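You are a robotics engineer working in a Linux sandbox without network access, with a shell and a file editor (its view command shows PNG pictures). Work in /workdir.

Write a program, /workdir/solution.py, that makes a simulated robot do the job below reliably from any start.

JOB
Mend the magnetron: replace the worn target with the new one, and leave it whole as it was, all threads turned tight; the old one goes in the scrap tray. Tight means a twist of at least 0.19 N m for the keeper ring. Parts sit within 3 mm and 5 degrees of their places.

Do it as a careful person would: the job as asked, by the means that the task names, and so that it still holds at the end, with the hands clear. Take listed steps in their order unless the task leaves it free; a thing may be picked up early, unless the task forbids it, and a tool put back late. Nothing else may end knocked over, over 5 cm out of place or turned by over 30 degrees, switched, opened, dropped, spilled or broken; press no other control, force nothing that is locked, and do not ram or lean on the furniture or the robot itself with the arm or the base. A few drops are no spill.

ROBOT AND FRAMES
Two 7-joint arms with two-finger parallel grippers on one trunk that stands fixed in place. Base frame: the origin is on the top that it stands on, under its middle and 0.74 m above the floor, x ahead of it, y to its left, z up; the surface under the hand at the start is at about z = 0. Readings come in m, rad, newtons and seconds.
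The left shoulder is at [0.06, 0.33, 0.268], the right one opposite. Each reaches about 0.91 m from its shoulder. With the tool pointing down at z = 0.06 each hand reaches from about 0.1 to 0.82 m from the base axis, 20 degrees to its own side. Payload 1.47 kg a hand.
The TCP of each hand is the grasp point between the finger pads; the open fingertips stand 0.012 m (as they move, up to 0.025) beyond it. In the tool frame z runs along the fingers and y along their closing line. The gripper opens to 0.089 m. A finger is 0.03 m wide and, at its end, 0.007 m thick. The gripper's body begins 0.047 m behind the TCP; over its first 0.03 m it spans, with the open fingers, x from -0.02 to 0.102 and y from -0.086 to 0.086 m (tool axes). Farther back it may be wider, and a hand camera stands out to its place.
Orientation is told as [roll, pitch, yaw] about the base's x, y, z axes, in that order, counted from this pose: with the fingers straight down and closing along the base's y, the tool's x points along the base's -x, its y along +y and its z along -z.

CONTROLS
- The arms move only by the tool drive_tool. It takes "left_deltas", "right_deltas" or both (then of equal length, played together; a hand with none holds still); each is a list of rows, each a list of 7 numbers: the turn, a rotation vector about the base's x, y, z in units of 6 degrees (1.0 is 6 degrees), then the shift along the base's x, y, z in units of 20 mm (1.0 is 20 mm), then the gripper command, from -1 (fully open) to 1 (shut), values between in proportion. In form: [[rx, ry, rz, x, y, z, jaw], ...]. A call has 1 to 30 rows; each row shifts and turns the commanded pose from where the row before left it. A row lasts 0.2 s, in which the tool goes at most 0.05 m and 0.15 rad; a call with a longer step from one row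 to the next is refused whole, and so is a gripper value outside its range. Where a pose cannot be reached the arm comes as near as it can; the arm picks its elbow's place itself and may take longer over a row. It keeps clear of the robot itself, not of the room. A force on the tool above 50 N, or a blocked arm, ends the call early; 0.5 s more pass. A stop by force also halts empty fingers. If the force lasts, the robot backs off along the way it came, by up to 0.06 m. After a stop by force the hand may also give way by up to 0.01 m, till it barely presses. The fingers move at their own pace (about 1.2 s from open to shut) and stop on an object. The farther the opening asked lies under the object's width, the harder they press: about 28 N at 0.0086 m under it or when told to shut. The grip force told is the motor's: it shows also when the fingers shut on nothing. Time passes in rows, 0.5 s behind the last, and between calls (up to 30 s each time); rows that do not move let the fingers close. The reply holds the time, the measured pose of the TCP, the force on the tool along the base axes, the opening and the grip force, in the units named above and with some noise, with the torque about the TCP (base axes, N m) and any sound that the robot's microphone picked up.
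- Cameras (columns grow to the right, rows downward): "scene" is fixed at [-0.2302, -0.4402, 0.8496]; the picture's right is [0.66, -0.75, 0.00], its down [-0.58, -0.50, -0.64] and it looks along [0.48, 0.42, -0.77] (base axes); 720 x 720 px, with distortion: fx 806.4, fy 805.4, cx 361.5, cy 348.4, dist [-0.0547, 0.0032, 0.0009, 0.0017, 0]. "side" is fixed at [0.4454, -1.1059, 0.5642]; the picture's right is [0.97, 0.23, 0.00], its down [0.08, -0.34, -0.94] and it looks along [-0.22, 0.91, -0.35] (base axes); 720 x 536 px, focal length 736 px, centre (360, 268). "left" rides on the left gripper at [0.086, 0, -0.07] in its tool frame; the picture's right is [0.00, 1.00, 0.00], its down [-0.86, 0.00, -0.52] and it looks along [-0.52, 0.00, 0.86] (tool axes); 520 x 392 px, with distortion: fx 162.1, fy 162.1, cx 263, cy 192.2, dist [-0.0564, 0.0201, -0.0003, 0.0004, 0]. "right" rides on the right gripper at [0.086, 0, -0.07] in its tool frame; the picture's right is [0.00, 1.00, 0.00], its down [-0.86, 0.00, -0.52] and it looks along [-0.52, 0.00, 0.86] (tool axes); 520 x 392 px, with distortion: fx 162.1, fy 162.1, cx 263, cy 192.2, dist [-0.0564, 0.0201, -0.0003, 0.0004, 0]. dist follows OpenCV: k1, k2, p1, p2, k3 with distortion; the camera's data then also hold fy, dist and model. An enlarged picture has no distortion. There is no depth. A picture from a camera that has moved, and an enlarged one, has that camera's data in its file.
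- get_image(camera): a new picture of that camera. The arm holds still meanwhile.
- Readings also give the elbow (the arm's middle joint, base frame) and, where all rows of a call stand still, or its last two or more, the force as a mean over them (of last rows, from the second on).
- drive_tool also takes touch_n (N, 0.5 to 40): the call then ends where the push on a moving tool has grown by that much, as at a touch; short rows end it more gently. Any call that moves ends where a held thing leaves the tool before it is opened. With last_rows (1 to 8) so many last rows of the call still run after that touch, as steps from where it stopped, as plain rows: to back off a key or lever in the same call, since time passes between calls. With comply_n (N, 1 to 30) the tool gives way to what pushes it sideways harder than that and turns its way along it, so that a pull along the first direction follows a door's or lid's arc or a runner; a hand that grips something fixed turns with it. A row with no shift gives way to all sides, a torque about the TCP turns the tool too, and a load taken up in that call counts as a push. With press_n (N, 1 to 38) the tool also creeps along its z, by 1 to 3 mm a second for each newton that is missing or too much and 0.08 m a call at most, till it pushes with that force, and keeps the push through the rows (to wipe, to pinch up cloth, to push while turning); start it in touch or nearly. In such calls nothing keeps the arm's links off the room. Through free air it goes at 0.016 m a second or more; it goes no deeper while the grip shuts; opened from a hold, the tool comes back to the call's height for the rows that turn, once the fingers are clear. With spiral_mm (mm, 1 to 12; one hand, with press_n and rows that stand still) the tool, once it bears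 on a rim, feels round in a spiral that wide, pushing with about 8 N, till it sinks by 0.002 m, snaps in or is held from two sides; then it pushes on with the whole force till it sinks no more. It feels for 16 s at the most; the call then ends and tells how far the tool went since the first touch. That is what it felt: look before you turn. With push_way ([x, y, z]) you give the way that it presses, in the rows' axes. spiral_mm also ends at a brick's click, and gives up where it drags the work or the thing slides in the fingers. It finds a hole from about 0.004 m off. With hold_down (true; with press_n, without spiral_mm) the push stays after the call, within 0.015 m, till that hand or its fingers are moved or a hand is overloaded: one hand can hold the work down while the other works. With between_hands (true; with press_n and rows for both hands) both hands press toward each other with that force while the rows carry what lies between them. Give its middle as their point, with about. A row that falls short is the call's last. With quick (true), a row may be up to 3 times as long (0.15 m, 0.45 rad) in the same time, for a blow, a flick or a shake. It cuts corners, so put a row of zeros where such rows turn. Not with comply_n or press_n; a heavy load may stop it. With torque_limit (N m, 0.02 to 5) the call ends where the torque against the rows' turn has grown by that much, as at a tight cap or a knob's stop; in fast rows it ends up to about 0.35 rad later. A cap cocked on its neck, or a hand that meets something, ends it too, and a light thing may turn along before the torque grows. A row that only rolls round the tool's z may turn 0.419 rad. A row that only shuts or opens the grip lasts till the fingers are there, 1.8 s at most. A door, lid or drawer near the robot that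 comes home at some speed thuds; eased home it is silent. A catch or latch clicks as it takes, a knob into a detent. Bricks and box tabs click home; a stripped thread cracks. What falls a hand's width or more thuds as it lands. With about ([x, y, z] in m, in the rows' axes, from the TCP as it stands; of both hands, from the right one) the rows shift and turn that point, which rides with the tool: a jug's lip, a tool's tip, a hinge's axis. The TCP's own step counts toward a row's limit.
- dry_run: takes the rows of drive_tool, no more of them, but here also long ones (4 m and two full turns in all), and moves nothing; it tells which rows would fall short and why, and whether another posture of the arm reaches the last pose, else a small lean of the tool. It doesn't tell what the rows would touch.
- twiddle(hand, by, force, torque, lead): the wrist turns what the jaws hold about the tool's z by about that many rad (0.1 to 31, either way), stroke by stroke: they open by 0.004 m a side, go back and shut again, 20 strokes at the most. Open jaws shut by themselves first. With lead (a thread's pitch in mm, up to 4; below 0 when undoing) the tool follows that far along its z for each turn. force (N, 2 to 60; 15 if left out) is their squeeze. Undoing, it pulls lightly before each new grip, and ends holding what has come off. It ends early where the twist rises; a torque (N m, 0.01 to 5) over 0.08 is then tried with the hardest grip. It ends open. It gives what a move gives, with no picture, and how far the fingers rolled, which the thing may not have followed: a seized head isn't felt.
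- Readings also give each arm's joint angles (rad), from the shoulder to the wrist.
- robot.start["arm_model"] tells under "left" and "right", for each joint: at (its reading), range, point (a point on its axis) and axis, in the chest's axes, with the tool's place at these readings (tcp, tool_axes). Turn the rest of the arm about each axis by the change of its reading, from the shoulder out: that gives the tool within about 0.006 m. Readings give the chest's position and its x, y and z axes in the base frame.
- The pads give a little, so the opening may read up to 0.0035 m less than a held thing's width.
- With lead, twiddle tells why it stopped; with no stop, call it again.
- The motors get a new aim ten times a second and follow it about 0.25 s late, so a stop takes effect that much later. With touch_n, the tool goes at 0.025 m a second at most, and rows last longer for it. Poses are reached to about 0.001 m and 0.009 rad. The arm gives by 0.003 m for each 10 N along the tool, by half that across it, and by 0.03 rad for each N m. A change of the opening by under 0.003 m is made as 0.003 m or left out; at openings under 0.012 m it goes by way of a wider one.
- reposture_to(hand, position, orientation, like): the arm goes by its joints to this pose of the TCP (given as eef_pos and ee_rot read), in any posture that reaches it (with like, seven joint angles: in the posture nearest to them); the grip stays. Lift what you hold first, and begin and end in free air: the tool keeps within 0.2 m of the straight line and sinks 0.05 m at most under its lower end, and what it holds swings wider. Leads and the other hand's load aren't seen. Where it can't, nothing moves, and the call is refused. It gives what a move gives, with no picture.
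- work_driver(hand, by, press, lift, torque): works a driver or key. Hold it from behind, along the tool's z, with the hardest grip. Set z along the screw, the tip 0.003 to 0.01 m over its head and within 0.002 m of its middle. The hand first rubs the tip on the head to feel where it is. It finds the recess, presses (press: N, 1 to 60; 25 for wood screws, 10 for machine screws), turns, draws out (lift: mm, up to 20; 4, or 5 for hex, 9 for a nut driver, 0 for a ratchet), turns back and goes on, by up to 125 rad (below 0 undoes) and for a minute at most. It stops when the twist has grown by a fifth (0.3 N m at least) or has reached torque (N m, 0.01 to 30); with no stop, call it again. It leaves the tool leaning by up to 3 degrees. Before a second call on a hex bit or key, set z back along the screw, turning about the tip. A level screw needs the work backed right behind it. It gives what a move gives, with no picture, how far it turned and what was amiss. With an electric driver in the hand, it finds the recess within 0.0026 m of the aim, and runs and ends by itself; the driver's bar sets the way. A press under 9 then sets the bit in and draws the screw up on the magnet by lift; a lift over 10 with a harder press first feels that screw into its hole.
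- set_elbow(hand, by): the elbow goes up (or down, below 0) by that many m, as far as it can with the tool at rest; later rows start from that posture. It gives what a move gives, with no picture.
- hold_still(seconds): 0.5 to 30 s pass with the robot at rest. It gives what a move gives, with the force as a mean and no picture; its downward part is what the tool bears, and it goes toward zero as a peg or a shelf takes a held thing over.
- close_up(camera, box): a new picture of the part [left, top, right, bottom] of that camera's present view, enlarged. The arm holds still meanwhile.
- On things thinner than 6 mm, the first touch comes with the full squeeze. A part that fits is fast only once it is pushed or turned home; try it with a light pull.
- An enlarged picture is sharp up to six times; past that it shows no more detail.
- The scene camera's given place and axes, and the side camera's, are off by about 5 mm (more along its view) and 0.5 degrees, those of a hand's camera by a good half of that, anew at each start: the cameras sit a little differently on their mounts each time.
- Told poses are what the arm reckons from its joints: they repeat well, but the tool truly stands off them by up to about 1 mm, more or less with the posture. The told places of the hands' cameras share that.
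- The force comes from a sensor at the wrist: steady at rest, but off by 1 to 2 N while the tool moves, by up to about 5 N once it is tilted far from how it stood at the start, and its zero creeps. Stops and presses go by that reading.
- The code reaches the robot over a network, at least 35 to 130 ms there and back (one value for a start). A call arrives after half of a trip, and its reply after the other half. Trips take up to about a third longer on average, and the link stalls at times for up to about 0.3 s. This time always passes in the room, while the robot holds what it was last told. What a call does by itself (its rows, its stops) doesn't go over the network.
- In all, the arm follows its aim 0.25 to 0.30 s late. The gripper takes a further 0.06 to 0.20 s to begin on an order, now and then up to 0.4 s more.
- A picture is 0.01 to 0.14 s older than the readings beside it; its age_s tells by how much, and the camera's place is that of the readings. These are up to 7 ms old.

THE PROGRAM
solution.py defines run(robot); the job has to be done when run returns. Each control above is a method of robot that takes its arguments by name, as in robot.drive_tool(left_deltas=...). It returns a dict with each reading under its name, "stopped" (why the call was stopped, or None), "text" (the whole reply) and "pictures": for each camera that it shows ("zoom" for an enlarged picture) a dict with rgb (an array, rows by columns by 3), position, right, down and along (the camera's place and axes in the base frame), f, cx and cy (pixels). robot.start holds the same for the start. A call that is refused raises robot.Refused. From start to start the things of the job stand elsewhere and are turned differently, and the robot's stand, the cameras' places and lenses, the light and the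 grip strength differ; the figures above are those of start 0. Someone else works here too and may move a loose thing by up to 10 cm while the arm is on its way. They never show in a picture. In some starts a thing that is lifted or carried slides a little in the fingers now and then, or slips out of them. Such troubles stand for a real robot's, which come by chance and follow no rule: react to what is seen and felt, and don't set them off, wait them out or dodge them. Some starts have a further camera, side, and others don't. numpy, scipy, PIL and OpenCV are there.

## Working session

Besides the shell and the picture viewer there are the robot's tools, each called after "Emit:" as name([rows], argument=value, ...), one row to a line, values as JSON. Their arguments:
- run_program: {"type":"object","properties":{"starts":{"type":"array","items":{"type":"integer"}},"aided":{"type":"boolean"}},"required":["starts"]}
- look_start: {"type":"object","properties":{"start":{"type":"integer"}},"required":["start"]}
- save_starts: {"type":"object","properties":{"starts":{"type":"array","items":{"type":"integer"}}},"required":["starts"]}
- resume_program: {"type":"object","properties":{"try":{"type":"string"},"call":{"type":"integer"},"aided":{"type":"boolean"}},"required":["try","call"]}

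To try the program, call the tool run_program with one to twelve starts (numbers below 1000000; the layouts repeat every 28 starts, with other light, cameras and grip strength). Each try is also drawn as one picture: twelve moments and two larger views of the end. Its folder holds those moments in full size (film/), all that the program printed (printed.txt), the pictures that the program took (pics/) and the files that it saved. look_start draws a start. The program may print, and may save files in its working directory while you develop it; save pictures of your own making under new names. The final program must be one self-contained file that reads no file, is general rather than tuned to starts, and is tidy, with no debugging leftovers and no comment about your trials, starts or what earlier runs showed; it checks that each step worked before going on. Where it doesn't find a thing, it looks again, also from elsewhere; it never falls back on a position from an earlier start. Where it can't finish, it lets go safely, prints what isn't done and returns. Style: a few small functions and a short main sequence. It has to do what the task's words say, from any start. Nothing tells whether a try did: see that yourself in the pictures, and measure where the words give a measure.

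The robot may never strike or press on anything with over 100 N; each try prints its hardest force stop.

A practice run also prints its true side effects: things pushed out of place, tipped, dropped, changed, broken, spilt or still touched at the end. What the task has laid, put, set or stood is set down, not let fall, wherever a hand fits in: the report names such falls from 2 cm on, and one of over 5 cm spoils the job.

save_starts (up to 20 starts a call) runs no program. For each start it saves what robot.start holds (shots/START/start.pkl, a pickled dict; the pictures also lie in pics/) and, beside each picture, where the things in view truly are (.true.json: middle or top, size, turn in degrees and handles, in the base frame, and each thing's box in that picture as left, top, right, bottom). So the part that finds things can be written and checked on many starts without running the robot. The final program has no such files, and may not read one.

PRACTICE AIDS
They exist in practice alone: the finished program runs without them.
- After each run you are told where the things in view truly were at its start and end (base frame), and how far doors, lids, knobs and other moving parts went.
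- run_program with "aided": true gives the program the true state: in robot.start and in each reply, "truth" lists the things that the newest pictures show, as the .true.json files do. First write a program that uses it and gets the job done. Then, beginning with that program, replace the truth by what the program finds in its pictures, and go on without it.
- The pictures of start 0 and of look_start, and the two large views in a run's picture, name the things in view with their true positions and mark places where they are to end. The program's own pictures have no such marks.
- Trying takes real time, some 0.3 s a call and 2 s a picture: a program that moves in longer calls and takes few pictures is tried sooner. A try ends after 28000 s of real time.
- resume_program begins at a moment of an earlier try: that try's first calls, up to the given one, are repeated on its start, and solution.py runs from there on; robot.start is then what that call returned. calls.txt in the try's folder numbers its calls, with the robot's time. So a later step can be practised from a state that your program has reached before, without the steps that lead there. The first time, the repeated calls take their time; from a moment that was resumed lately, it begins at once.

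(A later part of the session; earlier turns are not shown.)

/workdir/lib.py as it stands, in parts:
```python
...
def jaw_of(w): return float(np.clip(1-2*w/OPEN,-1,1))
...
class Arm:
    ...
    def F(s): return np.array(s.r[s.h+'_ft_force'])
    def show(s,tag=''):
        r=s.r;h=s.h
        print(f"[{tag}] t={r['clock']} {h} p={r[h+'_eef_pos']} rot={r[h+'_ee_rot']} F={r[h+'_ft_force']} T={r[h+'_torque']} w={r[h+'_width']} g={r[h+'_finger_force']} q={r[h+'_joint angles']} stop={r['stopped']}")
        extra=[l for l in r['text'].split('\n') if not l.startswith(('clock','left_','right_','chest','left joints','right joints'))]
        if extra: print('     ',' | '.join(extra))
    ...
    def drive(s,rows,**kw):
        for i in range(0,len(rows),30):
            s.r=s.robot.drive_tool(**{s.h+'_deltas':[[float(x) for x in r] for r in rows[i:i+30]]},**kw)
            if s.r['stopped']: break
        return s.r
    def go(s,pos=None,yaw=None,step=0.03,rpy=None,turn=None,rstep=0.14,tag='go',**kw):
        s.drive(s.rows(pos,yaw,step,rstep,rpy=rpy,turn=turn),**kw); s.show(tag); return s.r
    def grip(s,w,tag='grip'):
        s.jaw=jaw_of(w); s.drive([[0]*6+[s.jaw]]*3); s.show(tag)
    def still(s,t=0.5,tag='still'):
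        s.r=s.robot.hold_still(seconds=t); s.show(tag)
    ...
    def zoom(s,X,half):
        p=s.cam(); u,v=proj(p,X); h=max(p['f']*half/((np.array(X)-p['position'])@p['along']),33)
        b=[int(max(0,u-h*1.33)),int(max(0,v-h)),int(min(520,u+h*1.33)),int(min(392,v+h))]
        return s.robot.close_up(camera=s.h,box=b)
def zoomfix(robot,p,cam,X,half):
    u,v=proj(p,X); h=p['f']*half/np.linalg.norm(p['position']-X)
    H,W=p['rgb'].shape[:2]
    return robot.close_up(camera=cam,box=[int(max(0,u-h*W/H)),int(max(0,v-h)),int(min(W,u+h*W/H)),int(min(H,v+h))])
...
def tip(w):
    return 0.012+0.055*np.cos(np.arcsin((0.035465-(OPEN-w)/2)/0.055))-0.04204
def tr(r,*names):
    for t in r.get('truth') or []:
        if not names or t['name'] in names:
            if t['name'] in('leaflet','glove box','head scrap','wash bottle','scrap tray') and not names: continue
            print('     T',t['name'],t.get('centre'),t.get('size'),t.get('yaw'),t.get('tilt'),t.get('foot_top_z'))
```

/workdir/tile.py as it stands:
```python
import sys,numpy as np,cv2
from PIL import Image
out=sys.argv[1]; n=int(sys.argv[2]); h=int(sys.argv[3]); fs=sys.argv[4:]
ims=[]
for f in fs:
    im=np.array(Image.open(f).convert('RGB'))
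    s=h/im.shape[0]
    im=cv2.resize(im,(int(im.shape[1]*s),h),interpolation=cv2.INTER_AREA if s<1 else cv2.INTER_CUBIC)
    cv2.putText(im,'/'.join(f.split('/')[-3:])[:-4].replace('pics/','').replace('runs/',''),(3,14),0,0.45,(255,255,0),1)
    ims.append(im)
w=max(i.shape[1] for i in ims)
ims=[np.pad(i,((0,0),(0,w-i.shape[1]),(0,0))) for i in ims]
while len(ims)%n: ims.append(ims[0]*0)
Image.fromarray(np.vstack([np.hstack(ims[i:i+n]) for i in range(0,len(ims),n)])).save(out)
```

View /workdir/my/c.png

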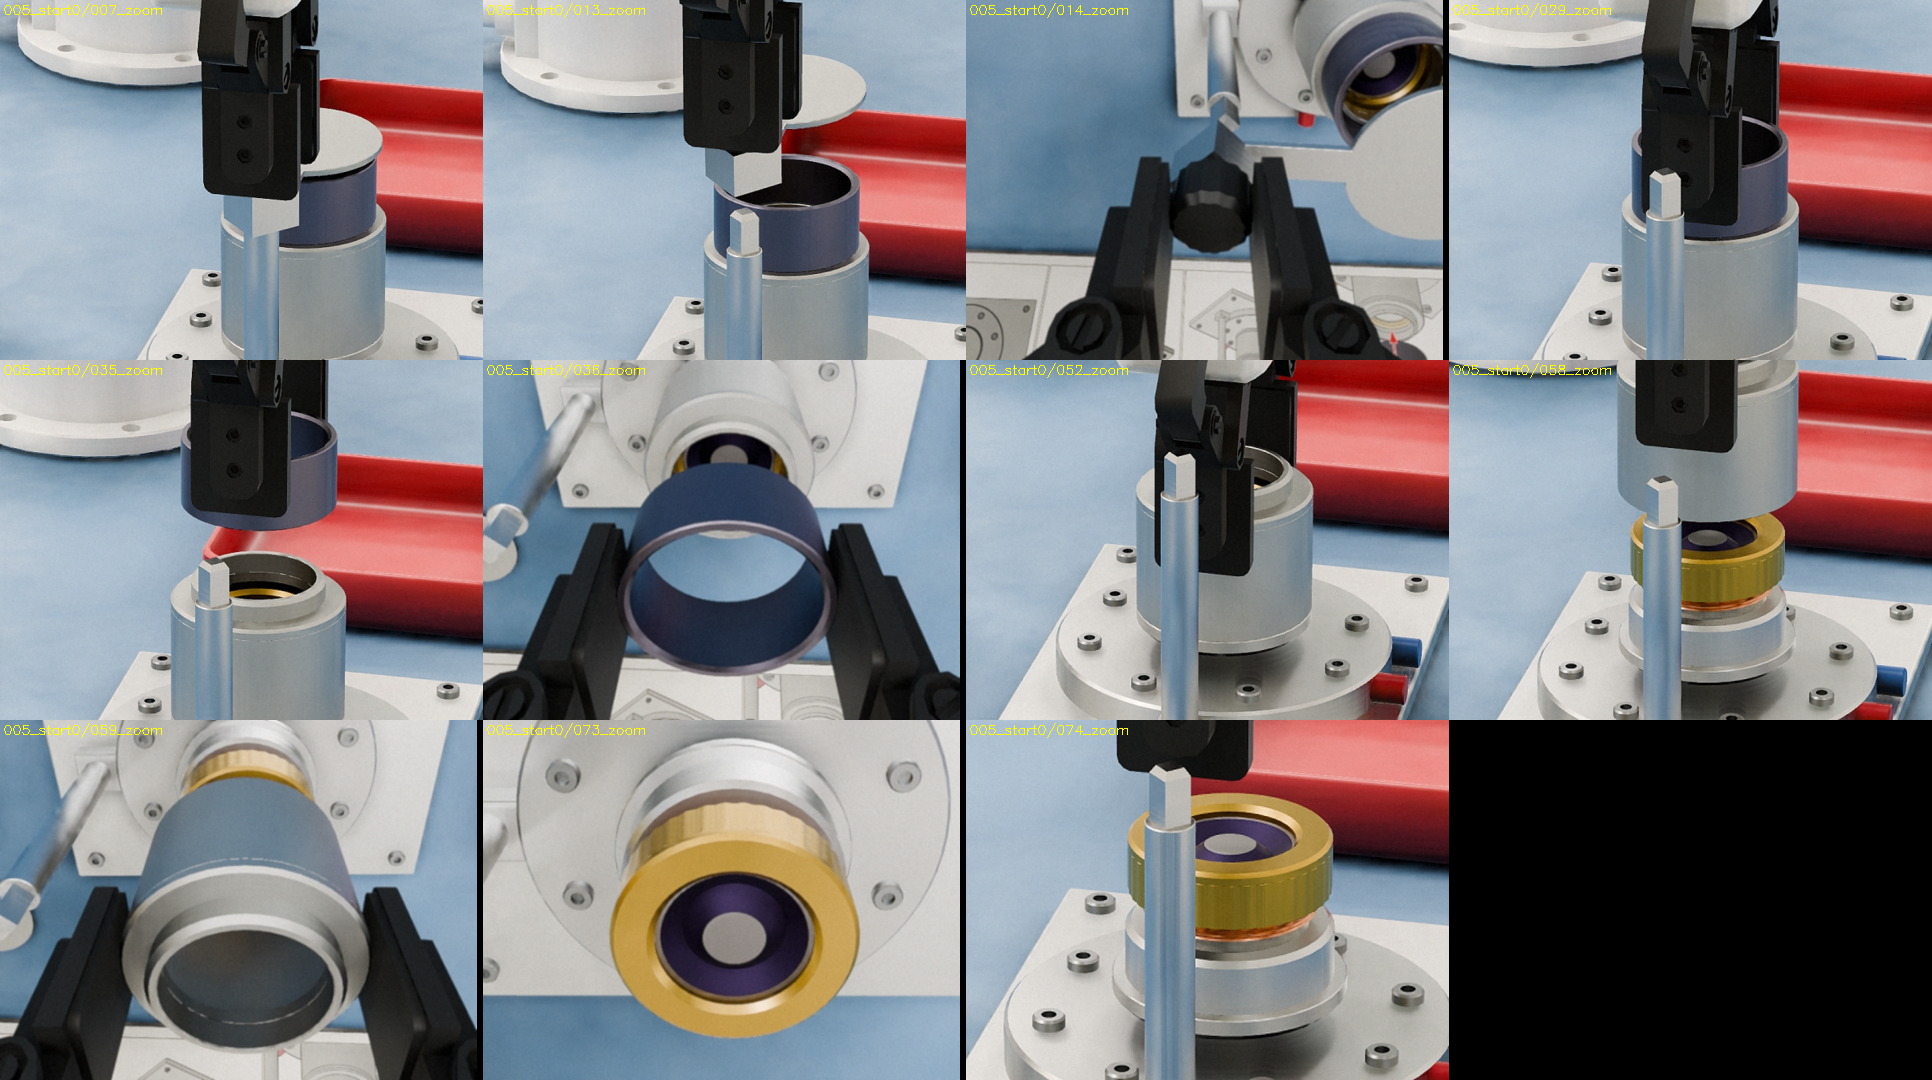

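```bash
cd /workdir; tail -3 runs/005_start0/calls.txt; cat > exp.py <<'E'
def run(robot):
    C=np.array([0.21,-0.02,0])
    A=Arm(robot,'right')
    side=dict(position=np.array([0.4454,-1.1059,0.5642]),right=np.array([0.9727,0.2319,0]),down=np.array([0.0807,-0.3382,-0.9376]),along=np.array([-0.2175,0.912,-0.3477]),f=736.3,cx=360,cy=268,rgb=np.zeros((536,720)))
    def look(X,half=0.045):
        r=zoomfix(robot,side,'side',np.array(X),half); tr(r,'keeper ring','worn target')
    A.r=robot.hold_still(seconds=0.5)
    A.go(C+[0,0,0.15],0)
    A.jaw=jaw_of(0.066)
    A.go(C+[0,0,0.15],-np.pi/2)
    z=0.058+tip(0.051)
    A.go(C+[0,0,z],-np.pi/2,touch_n=5)
    A.grip(0);A.still()
    look(C+[0,0,0.06])
    for i in range(5):
        A.go(None,None,turn=0.05,tag='turn');A.still()
    A.go(None,None,turn=0.6,tag='turn');A.still()
    look(C+[0,0,0.06])
    A.grip(0.062)
    A.go(C+[0,0,z],-np.pi/2)
    for i in range(4):
        A.r=robot.twiddle(hand='right',by=-3.14,lead=-1.5); A.show('twiddle')
        look(C+[0,0,0.06])
E
cat lib.py exp.py > solution.py
```

```text
59 81.4 s drive_tool
60 81.5 s close_up
61 81.6 s close_up
```

Emit:
resume_program(try="005_start0", call=61, aided=true)

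```text
start 0: the program ran to its end; ended at 201 s after 30 calls; force stops 0; side effects: none; picture: runs/006_start0/film.png
truly, at the start (base frame, m): new target middle [0.067, -0.162, 0.029], turned -67.0 degrees; chimney middle [0.21, -0.02, 0.087], turned -90.0 degrees; ground shield middle [0.21, -0.02, 0.057], turned -90.0 degrees; shutter middle [0.21, -0.045, 0.116], turned -90.0 degrees; head scrap top [0.215, 0.18, 0.004], turned -90.0 degrees; leaflet middle [0.502, -0.114, 0.133], turned -93.0 degrees; scrap tray middle [0.215, 0.18, 0.013], turned -90.0 degrees; glove box middle [0.515, 0.4, 0.035], turned -86.0 degrees; target stand middle [0.067, -0.162, 0.013], turned -67.0 degrees
truly, at the end (base frame, m): new target middle [0.067, -0.162, 0.029], turned -67.0 degrees; chimney middle [0.22, -0.18, 0.012], turned -90.0 degrees; keeper ring middle [0.21, -0.02, 0.064], turned -41.0 degrees; ground shield middle [0.23, -0.28, 0.025], turned -90.0 degrees; shutter middle [0.309, -0.199, 0.015], turned -90.0 degrees; worn target middle [0.21, -0.02, 0.063], turned -90.0 degrees; head scrap top [0.215, 0.18, 0.004], turned -90.0 degrees; target stand middle [0.067, -0.162, 0.013], turned -67.0 degrees; scrap tray middle [0.215, 0.18, 0.013], turned -90.0 degrees; leaflet middle [0.502, -0.114, 0.133], turned -93.0 degrees; glove box middle [0.515, 0.4, 0.035], turned -86.0 degrees
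] T=[-0.03, -0.05, -0.04] w=0.0511 g=26.8 q=[1.808, -0.18, -0.71, 2.672, -0.204, 0.62, -1.147] stop=None
[still] t=104.7 right p=[0.2101, -0.0193, 0.0807] rot=[-0.004, -0.002, -0.721] F=[0.0, 0.1, 0.3] T=[-0.02, 0.0, 0.01] w=0.0511 g=27.7 q=[1.808, -0.18, -0.71, 2.672, -0.204, 0.62, -1.147] stop=None
     T keeper ring [0.21, -0.02, 0.062] [0.051, 0.051, 0.015] -41.0 0 [0.055, 0.07]
     T worn target [0.21, -0.02, 0.063] [0.038, 0.038, 0.006] -90.0 0 [0.06, 0.066]
[grip] t=106.4 right p=[0.2101, -0.0193, 0.0807] rot=[-0.004, -0.002, -0.721] F=[0.0, 0.1, -0.1] T=[-0.02, 0.0, 0.0] w=0.0616 g=0.0 q=[1.808, -0.18, -0.71, 2.672, -0.204, 0.62, -1.147] stop=None
[go] t=108.4 right p=[0.2103, -0.0204, 0.0802] rot=[0.004, -0.002, -1.569] F=[0.0, 0.2, -0.3] T=[-0.02, 0.01, 0.0] w=0.0616 g=0.1 q=[1.663, -0.168, -0.562, 2.679, -0.162, 0.609, -0.332] stop=None
[twiddle] t=131.4 right p=[0.2097, -0.0189, 0.0812] rot=[0.003, 0.0, -1.567] F=[0.0, 0.0, -0.2] T=[-0.01, 0.01, 0.0] w=0.0644 g=0.0 q=[1.648, -0.166, -0.543, 2.677, -0.154, 0.609, -0.337] stop=None
      fingers rolled: -3.142 | strokes: 3
     T keeper ring [0.21, -0.02, 0.063] [0.051, 0.051, 0.015] 139.0 0 [0.055, 0.07]
     T worn target [0.21, -0.02, 0.063] [0.038, 0.038, 0.006] -90.0 0 [0.06, 0.066]
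[twiddle] t=154.8 right p=[0.2096, -0.0192, 0.0822] rot=[0.005, -0.003, -1.567] F=[0.1, -0.2, -0.3] T=[0.02, 0.01, 0.0] w=0.0644 g=0.1 q=[1.646, -0.168, -0.539, 2.676, -0.161, 0.616, -0.332] stop=None
      fingers rolled: -3.142 | strokes: 3
     T keeper ring [0.21, -0.02, 0.063] [0.051, 0.051, 0.015] -41.0 0 [0.056, 0.071]
     T worn target [0.21, -0.02, 0.063] [0.038, 0.038, 0.006] -90.0 0 [0.06, 0.066]
[twiddle] t=178.1 right p=[0.2095, -0.0192, 0.0829] rot=[0.008, -0.001, -1.571] F=[-0.1, -0.3, 0.0] T=[0.04, 0.0, 0.0] w=0.0644 g=0.0 q=[1.637, -0.171, -0.529, 2.677, -0.164, 0.616, -0.323] stop=None
      fingers rolled: -3.142 | strokes: 3
     T keeper ring [0.21, -0.02, 0.064] [0.051, 0.051, 0.015] 139.0 0 [0.056, 0.071]
     T worn target [0.21, -0.02, 0.063] [0.038, 0.038, 0.006] -90.0 0 [0.06, 0.066]
[twiddle] t=201.1 right p=[0.2096, -0.0196, 0.0835] rot=[0.018, 0.0, -1.569] F=[0.0, 0.2, -0.2] T=[-0.04, 0.0, 0.0] w=0.0644 g=0.0 q=[1.623, -0.176, -0.513, 2.683, -0.176, 0.613, -0.312] stop=None
      fingers rolled: -3.142 | strokes: 3
     T keeper ring [0.21, -0.02, 0.064] [0.051, 0.051, 0.015] -41.0 0 [0.057, 0.072]
     T worn target [0.21, -0.02, 0.063] [0.038, 0.038, 0.006] -90.0 0 [0.06, 0.066]
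```

```bash
cd /workdir; R=runs/006_start0; grep -v "T new\|T target stand" $R/printed.txt | sed 's/ q=\[[^]]*\]//' | cut -c1-200 | head -24; tail -4 $R/calls.txt; cat > exp.py <<'E'
def run(robot):
    C=np.array([0.21,-0.02,0])
    A=Arm(robot,'right',jaw_of(0.064))
    side=dict(position=np.array([0.4454,-1.1059,0.5642]),right=np.array([0.9727,0.2319,0]),down=np.array([0.0807,-0.3382,-0.9376]),along=np.array([-0.2175,0.912,-0.3477]),f=736.3,cx=360,cy=268,rgb=np.zeros((536,720)))
    def look(X,half=0.045):
        r=zoomfix(robot,side,'side',np.array(X),half); tr(r,'keeper ring','worn target')
    A.r=robot.hold_still(seconds=0.5)
    z=0.060+tip(0.051)
    A.go(C+[0,0.0005,z],-np.pi/2-1.05)
    for i in range(12):
        A.grip(0)
        A.go(A.pos+[0,0,0.0003],None,turn=2.094,rstep=0.14,tag='turn');
        p0=A.pos
        A.go(A.pos+[0,0,0.002],None,step=0.001,tag='pull');A.still()
        look(C+[0,0,0.06])
        if A.F[2]>-2.5: break
        A.go(p0)
        A.grip(0.060)
        z+=0.0003
        A.go(C+[0,0.0005,z],None,turn=-2.094,rstep=0.4)
    A.go(A.pos+[0,0,0.03],None,step=0.003,tag='lift',touch_n=8);A.still()
    look(C+[0,0,0.07])
E
cat lib.py exp.py > solution.py
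```

```text
[go] t=83.7 right p=[0.21, -0.0201, 0.1505] rot=[0.004, -0.002, 0.005] F=[-0.2, 0.3, 0.3] T=[-0.04, -0.03, 0.02] w=0.0887 g=0.0 stop=None
[go] t=86.6 right p=[0.2098, -0.0199, 0.1501] rot=[-0.004, 0.002, -1.572] F=[0.1, -0.1, 0.0] T=[0.0, 0.01, 0.0] w=0.0661 g=0.1 stop=None
[go] t=90.0 right p=[0.2101, -0.0196, 0.0803] rot=[-0.004, 0.0, -1.571] F=[0.0, 0.0, -0.2] T=[-0.01, 0.01, 0.01] w=0.0655 g=0.1 stop=None
[grip] t=91.6 right p=[0.2099, -0.0194, 0.0805] rot=[-0.004, -0.002, -1.571] F=[0.2, 0.2, 0.2] T=[-0.02, 0.04, 0.01] w=0.0511 g=27.4 stop=None
[still] t=92.7 right p=[0.2099, -0.0194, 0.0805] rot=[-0.004, -0.002, -1.571] F=[0.1, -0.2, 0.0] T=[0.04, 0.03, 0.0] w=0.0511 g=27.6 stop=None
     T keeper ring [0.21, -0.02, 0.062] [0.051, 0.051, 0.015] -90.0 0 [0.055, 0.07]
     T worn target [0.21, -0.02, 0.063] [0.038, 0.038, 0.006] -90.0 0 [0.06, 0.066]
[turn] t=93.5 right p=[0.2099, -0.0194, 0.0805] rot=[-0.003, -0.002, -1.527] F=[-0.7, 0.2, 0.4] T=[-0.03, 0.0, -0.35] w=0.0511 g=27.6 stop=None
[still] t=94.6 right p=[0.2099, -0.0194, 0.0805] rot=[-0.003, -0.002, -1.527] F=[-0.5, 0.3, 0.3] T=[-0.07, 0.0, -0.34] w=0.0511 g=27.2 stop=None
[turn] t=95.4 right p=[0.2099, -0.0194, 0.0806] rot=[-0.004, -0.002, -1.484] F=[-0.7, 0.0, 0.2] T=[0.0, -0.01, -0.33] w=0.0511 g=27.2 stop=None
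[still] t=96.5 right p=[0.2099, -0.0194, 0.0806] rot=[-0.004, -0.002, -1.484] F=[-0.6, -0.1, 0.1] T=[0.0, -0.02, -0.33] w=0.0511 g=27.3 stop=None
[turn] t=97.3 right p=[0.2099, -0.0194, 0.0806] rot=[-0.004, -0.002, -1.429] F=[-0.5, 0.1, 0.1] T=[-0.03, 0.0, -0.3] w=0.0511 g=27.3 stop=None
[still] t=98.3 right p=[0.2099, -0.0194, 0.0806] rot=[-0.004, -0.002, -1.429] F=[-0.4, 0.0, 0.2] T=[-0.02, 0.0, -0.27] w=0.0511 g=27.5 stop=None
[turn] t=99.1 right p=[0.2099, -0.0194, 0.0806] rot=[-0.003, -0.002, -1.381] F=[-0.8, 0.2, 0.1] T=[-0.04, -0.06, -0.27] w=0.0511 g=27.2 stop=None
[still] t=100.2 right p=[0.2099, -0.0194, 0.0806] rot=[-0.003, -0.002, -1.381] F=[-0.5, -0.2, 0.2] T=[0.0, -0.02, -0.26] w=0.0511 g=27.0 stop=None
[turn] t=101.0 right p=[0.2099, -0.0194, 0.0806] rot=[-0.004, -0.002, -1.323] F=[-0.1, -0.4, 0.4] T=[0.02, 0.01, -0.21] w=0.0511 g=27.7 stop=None
[still] t=102.1 right p=[0.2099, -0.0194, 0.0806] rot=[-0.004, -0.002, -1.323] F=[-0.4, -0.3, 0.2] T=[0.03, -0.01, -0.19] w=0.0511 g=27.1 stop=None
[turn] t=103.7 right p=[0.2101, -0.0193, 0.0807] rot=[-0.004, -0.002, -0.721] F=[-0.4, 0.2, -0.1] T=[-0.03, -0.05, -0.04] w=0.0511 g=26.8 stop=None
[still] t=104.7 right p=[0.2101, -0.0193, 0.0807] rot=[-0.004, -0.002, -0.721] F=[0.0, 0.1, 0.3] T=[-0.02, 0.0, 0.01] w=0.0511 g=27.7 stop=None
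     T keeper ring [0.21, -0.02, 0.062] [0.051, 0.051, 0.015] -41.0 0 [0.055, 0.07]
     T worn target [0.21, -0.02, 0.063] [0.038, 0.038, 0.006] -90.0 0 [0.06, 0.066]
[grip] t=106.4 right p=[0.2101, -0.0193, 0.0807] rot=[-0.004, -0.002, -0.721] F=[0.0, 0.1, -0.1] T=[-0.02, 0.0, 0.0] w=0.0616 g=0.0 stop=None
[go] t=108.4 right p=[0.2103, -0.0204, 0.0802] rot=[0.004, -0.002, -1.569] F=[0.0, 0.2, -0.3] T=[-0.02, 0.01, 0.0] w=0.0616 g=0.1 stop=None
[twiddle] t=131.4 right p=[0.2097, -0.0189, 0.0812] rot=[0.003, 0.0, -1.567] F=[0.0, 0.0, -0.2] T=[-0.01, 0.01, 0.0] w=0.0644 g=0.0 stop=None
88 178.1 s twiddle
89 178.2 s close_up
90 201.1 s twiddle
91 201.2 s close_up
```

Emit:
resume_program(try="006_start0", call=91, aided=true)

```text
start 0: the program ran to its end; ended at 240 s after 26 calls; force stops 0; side effects: head keeper is still touched; picture: runs/007_start0/film.png
truly, at the start (base frame, m): new target middle [0.067, -0.162, 0.029], turned -67.0 degrees; chimney middle [0.21, -0.02, 0.087], turned -90.0 degrees; ground shield middle [0.21, -0.02, 0.057], turned -90.0 degrees; shutter middle [0.21, -0.045, 0.116], turned -90.0 degrees; head scrap top [0.215, 0.18, 0.004], turned -90.0 degrees; leaflet middle [0.502, -0.114, 0.133], turned -93.0 degrees; scrap tray middle [0.215, 0.18, 0.013], turned -90.0 degrees; glove box middle [0.515, 0.4, 0.035], turned -86.0 degrees; target stand middle [0.067, -0.162, 0.013], turned -67.0 degrees
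truly, at the end (base frame, m): new target middle [0.067, -0.162, 0.029], turned -67.0 degrees; chimney middle [0.22, -0.18, 0.012], turned -90.0 degrees; keeper ring middle [0.212, -0.022, 0.097], turned -42.0 degrees; ground shield middle [0.23, -0.28, 0.025], turned -90.0 degrees; shutter middle [0.309, -0.199, 0.015], turned -90.0 degrees; worn target middle [0.21, -0.02, 0.063], turned -90.0 degrees; head scrap top [0.215, 0.18, 0.004], turned -90.0 degrees; target stand middle [0.067, -0.162, 0.013], turned -67.0 degrees; scrap tray middle [0.215, 0.18, 0.013], turned -90.0 degrees; leaflet middle [0.502, -0.114, 0.133], turned -93.0 degrees; glove box middle [0.515, 0.4, 0.035], turned -86.0 degrees
171, 0.628, -1.361] stop=None
[still] t=224.2 right p=[0.2094, -0.0187, 0.085] rot=[-0.002, 0.005, -0.532] F=[-2.9, 6.0, -4.3] T=[-0.04, 0.08, -0.03] w=0.0511 g=27.5 q=[1.714, -0.185, -0.613, 2.672, -0.171, 0.63, -1.363] stop=None
     T keeper ring [0.21, -0.02, 0.065] [0.051, 0.051, 0.015] -162.0 0 [0.057, 0.072]
     T worn target [0.21, -0.02, 0.063] [0.038, 0.038, 0.006] -90.0 0 [0.06, 0.066]
[go] t=225.0 right p=[0.2094, -0.0187, 0.085] rot=[-0.002, 0.005, -0.532] F=[-2.9, 5.9, -4.2] T=[-0.03, 0.1, -0.04] w=0.0511 g=27.8 q=[1.714, -0.185, -0.613, 2.672, -0.171, 0.63, -1.363] stop=None
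[grip] t=226.8 right p=[0.2094, -0.0187, 0.0849] rot=[-0.002, 0.003, -0.532] F=[-0.1, -0.1, -0.1] T=[0.0, 0.0, 0.0] w=0.0605 g=0.1 q=[1.714, -0.183, -0.613, 2.672, -0.173, 0.63, -1.36] stop=None
[go] t=228.6 right p=[0.2116, -0.0205, 0.0851] rot=[0.003, 0.0, -2.623] F=[0.0, -0.2, 0.0] T=[0.02, -0.01, 0.0] w=0.0605 g=0.0 q=[1.477, -0.166, -0.37, 2.676, -0.106, 0.625, 0.679] stop=None
[grip] t=230.2 right p=[0.2103, -0.0189, 0.085] rot=[0.0, 0.002, -2.623] F=[-3.5, 3.9, -0.3] T=[-0.04, 0.01, 0.02] w=0.05 g=27.7 q=[1.477, -0.164, -0.367, 2.676, -0.103, 0.62, 0.679] stop=None
[turn] t=233.8 right p=[0.2096, -0.0192, 0.0852] rot=[0.003, 0.007, -0.527] F=[-3.2, 2.4, 1.4] T=[0.03, 0.06, 0.0] w=0.05 g=27.7 q=[1.695, -0.188, -0.597, 2.677, -0.171, 0.623, -1.368] stop=None
[pull] t=235.0 right p=[0.2096, -0.0192, 0.0859] rot=[0.003, 0.005, -0.527] F=[-4.1, 3.2, -1.5] T=[0.05, 0.14, -0.01] w=0.05 g=28.0 q=[1.695, -0.188, -0.595, 2.676, -0.171, 0.627, -1.368] stop=None
[still] t=236.1 right p=[0.2096, -0.0192, 0.086] rot=[0.003, 0.005, -0.527] F=[-4.2, 3.0, -1.2] T=[0.07, 0.13, 0.0] w=0.05 g=27.3 q=[1.695, -0.19, -0.595, 2.676, -0.171, 0.627, -1.368] stop=None
     T keeper ring [0.21, -0.02, 0.066] [0.051, 0.051, 0.015] -42.0 0 [0.058, 0.073]
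     T worn target [0.21, -0.02, 0.063] [0.038, 0.038, 0.006] -90.0 0 [0.06, 0.066]
[lift] t=238.7 right p=[0.2116, -0.0209, 0.1167] rot=[0.004, 0.002, -0.529] F=[-0.2, 0.0, -0.9] T=[-0.02, -0.04, 0.0] w=0.05 g=27.6 q=[1.662, -0.284, -0.56, 2.646, -0.218, 0.749, -1.332] stop=None
[still] t=239.8 right p=[0.2115, -0.0208, 0.1168] rot=[0.004, 0.002, -0.529] F=[-0.1, -0.2, -0.9] T=[0.01, -0.01, 0.0] w=0.05 g=27.7 q=[1.662, -0.284, -0.56, 2.644, -0.218, 0.749, -1.332] stop=None
     T keeper ring [0.212, -0.022, 0.097] [0.051, 0.051, 0.015] -42.0 0 [0.089, 0.104]
     T worn target [0.21, -0.02, 0.063] [0.038, 0.038, 0.006] -90.0 0 [0.06, 0.066]
```

```bash
cd /workdir; R=$(ls -d runs/*|tail -1); echo $R; grep -v "T new\|T target stand\|T worn" $R/printed.txt | sed 's/ q=\[[^]]*\]//' | grep -v "^\[go\|^\[pull" | cut -c1-170 | head -70; tail -2 $R/calls.txt
```

```text
runs/007_start0
[grip] t=206.0 right p=[0.2103, -0.0188, 0.0834] rot=[0.0, 0.0, -2.622] F=[-0.8, -0.7, 2.9] T=[-0.05, 0.01, 0.01] w=0.0511 g=27.4 stop=None
[turn] t=209.6 right p=[0.2093, -0.019, 0.0835] rot=[0.004, 0.003, -0.529] F=[-2.7, 0.9, 2.2] T=[-0.05, -0.01, -0.03] w=0.0511 g=27.1 stop=None
[still] t=211.9 right p=[0.2093, -0.0191, 0.0836] rot=[0.004, 0.003, -0.529] F=[-1.5, 3.6, -3.3] T=[0.06, 0.0, -0.01] w=0.0511 g=27.5 stop=None
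     T keeper ring [0.21, -0.02, 0.065] [0.051, 0.051, 0.015] 78.0 0 [0.057, 0.072]
[grip] t=214.8 right p=[0.2093, -0.0191, 0.0835] rot=[0.005, 0.003, -0.529] F=[-0.1, 0.1, -0.2] T=[-0.02, -0.01, 0.0] w=0.0605 g=0.1 stop=None
[grip] t=218.3 right p=[0.2106, -0.0191, 0.0845] rot=[-0.003, 0.0, -2.623] F=[-2.0, 2.1, 0.1] T=[-0.03, 0.0, -0.02] w=0.0511 g=27.7 stop=None
[turn] t=221.9 right p=[0.2094, -0.0187, 0.085] rot=[0.0, 0.005, -0.532] F=[-4.0, 2.7, 1.7] T=[-0.04, 0.08, -0.04] w=0.0511 g=27.4 stop=None
[still] t=224.2 right p=[0.2094, -0.0187, 0.085] rot=[-0.002, 0.005, -0.532] F=[-2.9, 6.0, -4.3] T=[-0.04, 0.08, -0.03] w=0.0511 g=27.5 stop=None
     T keeper ring [0.21, -0.02, 0.065] [0.051, 0.051, 0.015] -162.0 0 [0.057, 0.072]
[grip] t=226.8 right p=[0.2094, -0.0187, 0.0849] rot=[-0.002, 0.003, -0.532] F=[-0.1, -0.1, -0.1] T=[0.0, 0.0, 0.0] w=0.0605 g=0.1 stop=None
[grip] t=230.2 right p=[0.2103, -0.0189, 0.085] rot=[0.0, 0.002, -2.623] F=[-3.5, 3.9, -0.3] T=[-0.04, 0.01, 0.02] w=0.05 g=27.7 stop=None
[turn] t=233.8 right p=[0.2096, -0.0192, 0.0852] rot=[0.003, 0.007, -0.527] F=[-3.2, 2.4, 1.4] T=[0.03, 0.06, 0.0] w=0.05 g=27.7 stop=None
[still] t=236.1 right p=[0.2096, -0.0192, 0.086] rot=[0.003, 0.005, -0.527] F=[-4.2, 3.0, -1.2] T=[0.07, 0.13, 0.0] w=0.05 g=27.3 stop=None
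     T keeper ring [0.21, -0.02, 0.066] [0.051, 0.051, 0.015] -42.0 0 [0.058, 0.073]
[lift] t=238.7 right p=[0.2116, -0.0209, 0.1167] rot=[0.004, 0.002, -0.529] F=[-0.2, 0.0, -0.9] T=[-0.02, -0.04, 0.0] w=0.05 g=27.6 stop=None
[still] t=239.8 right p=[0.2115, -0.0208, 0.1168] rot=[0.004, 0.002, -0.529] F=[-0.1, -0.2, -0.9] T=[0.01, -0.01, 0.0] w=0.05 g=27.7 stop=None
     T keeper ring [0.212, -0.022, 0.097] [0.051, 0.051, 0.015] -42.0 0 [0.089, 0.104]
116 239.8 s hold_still
117 239.9 s close_up
```

```bash
cd /workdir; cat > exp.py <<'E'
def run(robot):
    C=np.array([0.21,-0.02,0])
    A=Arm(robot,'right',1.0)
    side=dict(position=np.array([0.4454,-1.1059,0.5642]),right=np.array([0.9727,0.2319,0]),down=np.array([0.0807,-0.3382,-0.9376]),along=np.array([-0.2175,0.912,-0.3477]),f=736.3,cx=360,cy=268,rgb=np.zeros((536,720)))
    def look(X,half=0.045):
        r=zoomfix(robot,side,'side',np.array(X),half); tr(r,'keeper ring','worn target')
    A.r=robot.hold_still(seconds=0.5)
    A.go(A.pos+[0,0,0.03])
    A.zoom(A.pos+[0,0,-0.02],0.04)
    A.go([0.31,0.05,0.14],-0.5)
    A.go([0.31,0.05,0.034],-0.5)
    A.go([0.31,0.05,0.018],None,step=0.002,touch_n=3,tag='touch');A.still()
    A.grip(0.066)
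    A.go([0.31,0.05,0.14],-0.5)
    tr(robot.get_image(camera='right'),'keeper ring')
    A.go([0.21,-0.02,0.14],-np.pi/2)
    def st(d,n=1):
        A.drive([[0,0,0]+[x/20/n for x in d]+[A.jaw]]*n); print('S',d,np.round(A.pos*1000,1),A.rpy,A.r['right_joint angles'])
    for i in range(3): st([0,0,0])
    for i in range(10): st([0.25,0,0])
    for i in range(10): st([-0.25,0,0])
    for i in range(6): st([0,0.4,0])
    for i in range(6): st([0,-0.4,0])
    for d in [[20,0,0],[-20,0,0],[0,20,0],[0,-20,0],[0,0,20],[0,0,-20],[-20,0,0],[20,0,0],[0,0,20],[0,0,-20]]: st(d)
    A.go([0.21,-0.02,0.11],-np.pi/2)
    A.zoom(C+[0,0,0.06],0.035)
    look(C+[0,0,0.05],0.04)
    A.grip(0.052)
    A.go([0.21,-0.02,0.0625+tip(0.038)],-np.pi/2,touch_n=3)
    A.grip(0);A.still()
    look(C+[0,0,0.06],0.04)
    A.go(A.pos+[0,0,0.02],None,step=0.003,touch_n=15);A.still()
    look(C+[0,0,0.06],0.04)
    A.zoom(A.pos+[0,0,-0.03],0.04)
    A.go(A.pos+[0,0,0.04])
    A.go([0.215,0.18,0.14],-np.pi/2)
    A.go([0.215,0.18,0.04],-np.pi/2)
    A.go([0.215,0.18,0.02],None,step=0.002,touch_n=3,tag='touch');A.still()
    A.grip(0.052)
    A.go([0.215,0.18,0.14],-np.pi/2)
    A.zoom([0.215,0.18,0],0.07)
    A.go([0.21,-0.02,0.14],-np.pi/2)
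    A.go([0.21,-0.02,0.10],-np.pi/2)
    A.zoom(C+[0,0,0.06],0.035)
    look(C+[0,0,0.05],0.04)
E
cat lib.py exp.py > solution.py
```

```text
(no output)
```

Emit:
resume_program(try="007_start0", call=117, aided=true)

```text
start 0: the program ran to its end; ended at 312 s after 80 calls; force stops 0; side effects: none; picture: runs/008_start0/film.png
truly, at the start (base frame, m): new target middle [0.067, -0.162, 0.029], turned -67.0 degrees; chimney middle [0.21, -0.02, 0.087], turned -90.0 degrees; ground shield middle [0.21, -0.02, 0.057], turned -90.0 degrees; shutter middle [0.21, -0.045, 0.116], turned -90.0 degrees; head scrap top [0.215, 0.18, 0.004], turned -90.0 degrees; leaflet middle [0.502, -0.114, 0.133], turned -93.0 degrees; scrap tray middle [0.215, 0.18, 0.013], turned -90.0 degrees; glove box middle [0.515, 0.4, 0.035], turned -86.0 degrees; target stand middle [0.067, -0.162, 0.013], turned -67.0 degrees
truly, at the end (base frame, m): new target middle [0.067, -0.162, 0.029], turned -67.0 degrees; chimney middle [0.22, -0.18, 0.012], turned -90.0 degrees; keeper ring middle [0.311, 0.049, 0.008], turned -41.0 degrees; ground shield middle [0.23, -0.28, 0.025], turned -90.0 degrees; shutter middle [0.309, -0.199, 0.015], turned -90.0 degrees; worn target middle [0.215, 0.181, 0.007], turned -90.0 degrees; head scrap top [0.215, 0.18, 0.004], turned -90.0 degrees; scrap tray middle [0.215, 0.18, 0.013], turned -90.0 degrees; target stand middle [0.067, -0.162, 0.013], turned -67.0 degrees; leaflet middle [0.502, -0.114, 0.133], turned -93.0 degrees; glove box middle [0.515, 0.4, 0.035], turned -86.0 degrees
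03, 0.01, -0.01] w=0.038 g=27.7 q=[1.63, -0.251, -0.524, 2.656, -0.192, 0.712, -0.302] stop=None
     T keeper ring [0.311, 0.049, 0.008] [0.051, 0.051, 0.015] -41.0 0 [0.0, 0.015]
     T worn target [0.21, -0.02, 0.084] [0.038, 0.038, 0.006] -90.0 0 [0.081, 0.087]
[go] t=299.2 right p=[0.2095, -0.0202, 0.147] rot=[-0.006, -0.002, -1.571] F=[0.2, -0.1, -0.4] T=[0.02, 0.05, 0.01] w=0.038 g=28.4 q=[1.607, -0.346, -0.485, 2.599, -0.204, 0.866, -0.288] stop=None
[go] t=301.2 right p=[0.2156, 0.1799, 0.1395] rot=[0.0, -0.002, -1.572] F=[0.1, 0.0, -0.2] T=[-0.03, 0.01, -0.01] w=0.038 g=27.4 q=[1.693, 0.335, -0.457, 1.913, 0.18, 0.934, -0.421] stop=None
[go] t=302.6 right p=[0.2141, 0.1799, 0.0403] rot=[0.0, 0.002, -1.573] F=[-0.1, 0.0, -0.3] T=[-0.01, 0.0, 0.0] w=0.038 g=28.1 q=[1.655, 0.513, -0.4, 1.977, 0.298, 0.705, -0.496] stop=None
[touch] t=304.8 right p=[0.2146, 0.1804, 0.0304] rot=[0.002, 0.0, -1.571] F=[-0.1, 0.2, 0.0] T=[-0.01, -0.04, 0.0] w=0.038 g=28.2 q=[1.642, 0.536, -0.386, 1.976, 0.307, 0.686, -0.503] stop=stopped in row 8 (right hand): the force on the tool changed by as much as was asked; the commanded pose now lies on the row's line, as far along as the tool got
      stopped in row 8 (right hand): the force on the tool changed by as much as was asked; the commanded pose now lies on the row's line, as far along as the tool got
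[still] t=305.9 right p=[0.2146, 0.1804, 0.0304] rot=[0.002, 0.0, -1.571] F=[-0.1, 0.0, -0.1] T=[0.01, 0.0, 0.0] w=0.038 g=27.9 q=[1.642, 0.536, -0.386, 1.976, 0.307, 0.686, -0.503] stop=None
[grip] t=307.4 right p=[0.2146, 0.1804, 0.0304] rot=[0.002, 0.0, -1.571] F=[-0.1, -0.3, -0.3] T=[0.04, -0.02, 0.0] w=0.0517 g=0.0 q=[1.642, 0.536, -0.386, 1.976, 0.307, 0.686, -0.503] stop=None
[go] t=308.8 right p=[0.2149, 0.1794, 0.1393] rot=[0.002, 0.004, -1.569] F=[0.0, 0.0, -0.2] T=[0.0, 0.03, 0.0] w=0.0517 g=0.1 q=[1.669, 0.326, -0.429, 1.923, 0.168, 0.923, -0.412] stop=None
[go] t=310.9 right p=[0.2095, -0.0204, 0.1406] rot=[0.002, 0.007, -1.571] F=[-0.5, -0.2, -0.1] T=[0.02, -0.06, 0.0] w=0.0517 g=0.0 q=[1.621, -0.344, -0.503, 2.618, -0.22, 0.833, -0.279] stop=None
[go] t=311.9 right p=[0.2112, -0.0194, 0.1005] rot=[-0.007, -0.007, -1.569] F=[0.2, -0.1, 0.0] T=[0.01, 0.03, -0.01] w=0.0517 g=0.1 q=[1.635, -0.22, -0.532, 2.649, -0.168, 0.698, -0.328] stop=None
     T keeper ring [0.311, 0.049, 0.008] [0.051, 0.051, 0.015] -41.0 0 [0.0, 0.015]
     T worn target [0.215, 0.181, 0.007] [0.038, 0.038, 0.006] -90.0 0 [0.004, 0.01]
```

```bash
cd /workdir; R=$(ls -d runs/*|tail -1); echo $R; grep -v "T new\|T target stand" $R/printed.txt | sed 's/ q=\[[^]]*\]//' | cut -c1-150 | head -70; tail -1 $R/calls.txt; python tile.py my/c.png 4 360 $R/pics/*zoom.png
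```

```text
runs/008_start0
[go] t=242.0 right p=[0.2118, -0.0209, 0.1466] rot=[0.002, 0.002, -0.53] F=[-0.1, -0.1, -0.7] T=[0.01, -0.01, 0.0] w=0.05 g=27.6 stop=None
[go] t=243.6 right p=[0.3099, 0.0512, 0.1401] rot=[-0.002, 0.002, -0.498] F=[0.1, 0.2, -0.6] T=[-0.03, 0.0, -0.01] w=0.0504 g=27.6 stop=None
[go] t=245.0 right p=[0.3099, 0.0486, 0.0337] rot=[0.003, -0.002, -0.501] F=[-0.1, -0.1, -0.7] T=[0.0, -0.03, 0.0] w=0.0504 g=27.7 stop=None
[touch] t=246.2 right p=[0.3094, 0.05, 0.0323] rot=[0.002, 0.0, -0.499] F=[-0.2, 0.0, -0.3] T=[0.02, 0.01, -0.01] w=0.0504 g=27.7 stop=stopped in row 
      stopped in row 3 (right hand): the force on the tool changed by as much as was asked; the commanded pose now lies on the row's line, as far alon
[still] t=247.3 right p=[0.3095, 0.0498, 0.0323] rot=[0.002, 0.0, -0.499] F=[-0.1, 0.2, -0.3] T=[-0.01, 0.03, -0.02] w=0.0504 g=27.9 stop=None
[grip] t=248.9 right p=[0.3095, 0.0499, 0.0323] rot=[0.002, 0.0, -0.499] F=[-0.2, -0.1, -0.2] T=[0.0, -0.04, 0.0] w=0.0655 g=0.0 stop=None
[go] t=250.2 right p=[0.3103, 0.0489, 0.1403] rot=[-0.003, -0.007, -0.501] F=[-0.3, 0.2, -0.5] T=[-0.04, -0.04, -0.01] w=0.0655 g=0.0 stop=None
     T keeper ring [0.311, 0.049, 0.008] [0.051, 0.051, 0.015] -41.0 0 [0.0, 0.015]
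[go] t=252.5 right p=[0.21, -0.0196, 0.1399] rot=[0.003, 0.005, -1.576] F=[-0.2, 0.0, 0.1] T=[-0.02, -0.03, -0.01] w=0.0655 g=0.0 stop=None
S [0, 0, 0] [210.  -19.3 140.1] [ 0.002  0.004 -1.573] [1.611, -0.335, -0.49, 2.615, -0.211, 0.831, -0.284]
S [0, 0, 0] [210.  -19.3 140.1] [ 0.002  0.004 -1.573] [1.611, -0.335, -0.49, 2.615, -0.211, 0.831, -0.284]
S [0, 0, 0] [210.  -19.3 140.1] [ 0.002  0.004 -1.573] [1.611, -0.335, -0.49, 2.615, -0.211, 0.831, -0.284]
S [0.25, 0, 0] [210.  -19.3 140.1] [ 0.002  0.004 -1.573] [1.611, -0.335, -0.49, 2.615, -0.211, 0.831, -0.284]
S [0.25, 0, 0] [210.  -19.3 140.1] [ 0.002  0.004 -1.573] [1.611, -0.335, -0.49, 2.615, -0.211, 0.831, -0.284]
S [0.25, 0, 0] [210.  -19.3 140.1] [ 0.002  0.004 -1.573] [1.611, -0.335, -0.49, 2.615, -0.211, 0.831, -0.284]
S [0.25, 0, 0] [210.  -19.3 140.1] [ 0.002  0.004 -1.573] [1.611, -0.335, -0.49, 2.615, -0.211, 0.831, -0.284]
S [0.25, 0, 0] [210.  -19.3 140.1] [ 0.002  0.004 -1.573] [1.611, -0.335, -0.49, 2.615, -0.211, 0.831, -0.284]
S [0.25, 0, 0] [211.8 -19.7 140.1] [ 0.002  0.004 -1.573] [1.609, -0.333, -0.494, 2.613, -0.211, 0.831, -0.288]
S [0.25, 0, 0] [211.7 -19.7 140.1] [ 0.002  0.004 -1.573] [1.609, -0.333, -0.494, 2.613, -0.211, 0.831, -0.288]
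S [0.25, 0, 0] [211.7 -19.7 140.1] [ 0.002  0.004 -1.573] [1.609, -0.333, -0.494, 2.613, -0.211, 0.831, -0.288]
S [0.25, 0, 0] [211.7 -19.7 140.1] [ 0.002  0.004 -1.573] [1.609, -0.333, -0.494, 2.613, -0.211, 0.831, -0.288]
S [0.25, 0, 0] [211.7 -19.7 140.1] [ 0.002  0.004 -1.573] [1.609, -0.333, -0.494, 2.613, -0.211, 0.831, -0.288]
S [-0.25, 0, 0] [211.7 -19.7 140.1] [ 0.002  0.004 -1.573] [1.609, -0.333, -0.494, 2.613, -0.211, 0.831, -0.288]
S [-0.25, 0, 0] [211.7 -19.7 140.1] [ 0.002  0.004 -1.573] [1.609, -0.333, -0.494, 2.613, -0.211, 0.831, -0.288]
S [-0.25, 0, 0] [211.7 -19.7 140.1] [ 0.002  0.004 -1.573] [1.609, -0.333, -0.494, 2.613, -0.211, 0.831, -0.288]
S [-0.25, 0, 0] [211.7 -19.7 140.1] [ 0.002  0.004 -1.573] [1.609, -0.333, -0.494, 2.613, -0.211, 0.831, -0.288]
S [-0.25, 0, 0] [211.7 -19.7 140.1] [ 0.002  0.004 -1.573] [1.609, -0.333, -0.494, 2.613, -0.211, 0.831, -0.288]
S [-0.25, 0, 0] [210.1 -19.5 139.7] [ 0.002  0.004 -1.573] [1.609, -0.333, -0.49, 2.615, -0.211, 0.831, -0.284]
S [-0.25, 0, 0] [210.1 -19.5 139.7] [ 0.002  0.004 -1.573] [1.609, -0.335, -0.49, 2.615, -0.211, 0.831, -0.284]
S [-0.25, 0, 0] [210.1 -19.5 139.7] [ 0.002  0.004 -1.573] [1.609, -0.333, -0.49, 2.615, -0.211, 0.831, -0.284]
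S [-0.25, 0, 0] [210.1 -19.5 139.7] [ 0.002  0.004 -1.573] [1.609, -0.333, -0.49, 2.615, -0.211, 0.831, -0.284]
S [-0.25, 0, 0] [210.1 -19.5 139.7] [ 0.002  0.004 -1.573] [1.609, -0.333, -0.49, 2.615, -0.211, 0.831, -0.284]
S [0, 0.4, 0] [210.1 -19.5 139.7] [ 0.002  0.004 -1.573] [1.609, -0.333, -0.49, 2.615, -0.211, 0.831, -0.284]
S [0, 0.4, 0] [209.4 -18.6 139.9] [ 0.002  0.004 -1.573] [1.611, -0.332, -0.489, 2.613, -0.209, 0.831, -0.283]
S [0, 0.4, 0] [209.5 -18.7 139.9] [ 0.002  0.004 -1.573] [1.611, -0.332, -0.489, 2.613, -0.209, 0.831, -0.283]
S [0, 0.4, 0] [210.2 -18.1 139.9] [ 0.002  0.004 -1.573] [1.611, -0.328, -0.49, 2.609, -0.208, 0.831, -0.286]
S [0, 0.4, 0] [209.5 -17.2 140. ] [ 0.002  0.004 -1.573] [1.613, -0.326, -0.489, 2.609, -0.206, 0.829, -0.284]
S [0, 0.4, 0] [209.6 -17.2 140. ] [ 0.002  0.004 -1.573] [1.613, -0.326, -0.489, 2.609, -0.206, 0.829, -0.284]
S [0, -0.4, 0] [209.6 -17.2 140. ] [ 0.002  0.004 -1.573] [1.613, -0.326, -0.489, 2.609, -0.206, 0.829, -0.284]
S [0, -0.4, 0] [210.3 -18.  139.9] [ 0.002  0.004 -1.573] [1.611, -0.328, -0.49, 2.611, -0.208, 0.829, -0.286]
S [0, -0.4, 0] [210.2 -18.1 139.9] [ 0.002  0.004 -1.573] [1.611, -0.328, -0.49, 2.611, -0.208, 0.829, -0.286]
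S [0, -0.4, 0] [209.6 -18.7 139.9] [ 0.002  0.004 -1.573] [1.611, -0.332, -0.489, 2.613, -0.209, 0.831, -0.283]
S [0, -0.4, 0] [209.6 -18.7 139.9] [ 0.002  0.004 -1.573] [1.611, -0.332, -0.489, 2.613, -0.208, 0.831, -0.283]
S [0, -0.4, 0] [210.1 -19.4 140. ] [ 0.002  0.004 -1.573] [1.609, -0.333, -0.489, 2.615, -0.209, 0.831, -0.284]
S [20, 0, 0] [230.  -19.7 139.8] [ 0.     0.004 -1.573] [1.592, -0.302, -0.524, 2.585, -0.201, 0.826, -0.342]
S [-20, 0, 0] [210.  -20.1 139.6] [ 0.004  0.005 -1.571] [1.597, -0.333, -0.478, 2.618, -0.208, 0.829, -0.288]
S [0, 20, 0] [210.1   0.9 139.4] [ 0.002  0.002 -1.573] [1.623, -0.257, -0.475, 2.555, -0.161, 0.819, -0.298]
S [0, -20, 0] [209.6 -19.9 139.7] [ 0.002  0.005 -1.573] [1.588, -0.333, -0.468, 2.618, -0.201, 0.826, -0.291]
S [0, 0, 20] [210.1 -19.8 160.2] [ 0.004  0.005 -1.573] [1.616, -0.382, -0.485, 2.585, -0.223, 0.902, -0.271]
S [0, 0, -20] [210.2 -19.3 140.3] [ 0.002  0.004 -1.571] [1.616, -0.335, -0.497, 2.613, -0.213, 0.833, -0.283]
S [-20, 0, 0] [190.1 -19.4 139.9] [ 0.004  0.005 -1.573] [1.623, -0.361, -0.452, 2.642, -0.211, 0.833, -0.23]
S [20, 0, 0] [210.4 -19.5 140.5] [ 0.     0.005 -1.573] [1.606, -0.333, -0.487, 2.613, -0.208, 0.833, -0.288]
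S [0, 0, 20] [209.9 -20.1 159.6] [ 0.002  0.005 -1.573] [1.595, -0.379, -0.464, 2.587, -0.213, 0.901, -0.278]
S [0, 0, -20] [209.7 -19.5 140.4] [ 0.002  0.004 -1.571] [1.597, -0.332, -0.475, 2.613, -0.202, 0.833, -0.29]
[go] t=288.9 right p=[0.2107, -0.0199, 0.1091] rot=[0.0, 0.0, -1.572] F=[0.3, -0.1, -0.1] T=[0.0, 0.04, 0.01] w=0.0655 g=0.0 stop=None
     T keeper ring [0.311, 0.049, 0.008] [0.051, 0.051, 0.015] -41.0 0 [0.0, 0.015]
     T worn target [0.21, -0.02, 0.063] [0.038, 0.038, 0.006] -90.0 0 [0.06, 0.066]
[grip] t=290.4 right p=[0.2107, -0.02, 0.1092] rot=[0.002, 0.0, -1.572] F=[-0.1, -0.2, 0.0] T=[0.02, -0.01, 0.0] w=0.0517 g=0.1 stop=None
[go] t=291.9 right p=[0.2098, -0.0205, 0.0864] rot=[0.0, 0.0, -1.572] F=[0.0, 0.1, -0.5] T=[-0.03, 0.01, -0.01] w=0.0517 g=0.0 stop=None
[grip] t=293.7 right p=[0.2097, -0.0207, 0.0862] rot=[0.002, 0.0, -1.572] F=[-0.3, 0.0, 0.3] T=[-0.03, -0.02, -0.01] w=0.038 g=27.5 stop=None
[still] t=294.8 right p=[0.2098, -0.0207, 0.0862] rot=[0.002, 0.0, -1.572] F=[-0.2, 0.0, 0.0] T=[-0.02, -0.02, -0.01] w=0.038 g=27.6 stop=None
     T keeper ring [0.311, 0.049, 0.008] [0.051, 0.051, 0.015] -41.0 0 [0.0, 0.015]
     T worn target [0.21, -0.02, 0.063] [0.038, 0.038, 0.006] -90.0 0 [0.06, 0.066]
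[go] t=296.9 right p=[0.2093, -0.0204, 0.1072] rot=[0.002, 0.002, -1.572] F=[0.1, -0.1, -0.3] T=[0.0, 0.03, -0.02] w=0.038 g=27.9 stop=None
[still] t=297.9 right p=[0.2091, -0.0206, 0.1068] rot=[0.002, 0.0, -1.572] F=[0.0, -0.2, -0.5] T=[0.03, 0.01, -0.01] w=0.038 g=27.7 stop=None
     T keeper ring [0.311, 0.049, 0.008] [0.051, 0.051, 0.015] -41.0 0 [0.0, 0.015]
     T worn target [0.21, -0.02, 0.084] [0.038, 0.038, 0.006] -90.0 0 [0.081, 0.087]
[go] t=299.2 right p=[0.2095, -0.0202, 0.147] rot=[-0.006, -0.002, -1.571] F=[0.2, -0.1, -0.4] T=[0.02, 0.05, 0.01] w=0.038 g=28.4 stop=None
[go] t=301.2 right p=[0.2156, 0.1799, 0.1395] rot=[0.0, -0.002, -1.572] F=[0.1, 0.0, -0.2] T=[-0.03, 0.01, -0.01] w=0.038 g=27.4 stop=None
197 312.1 s close_up
```

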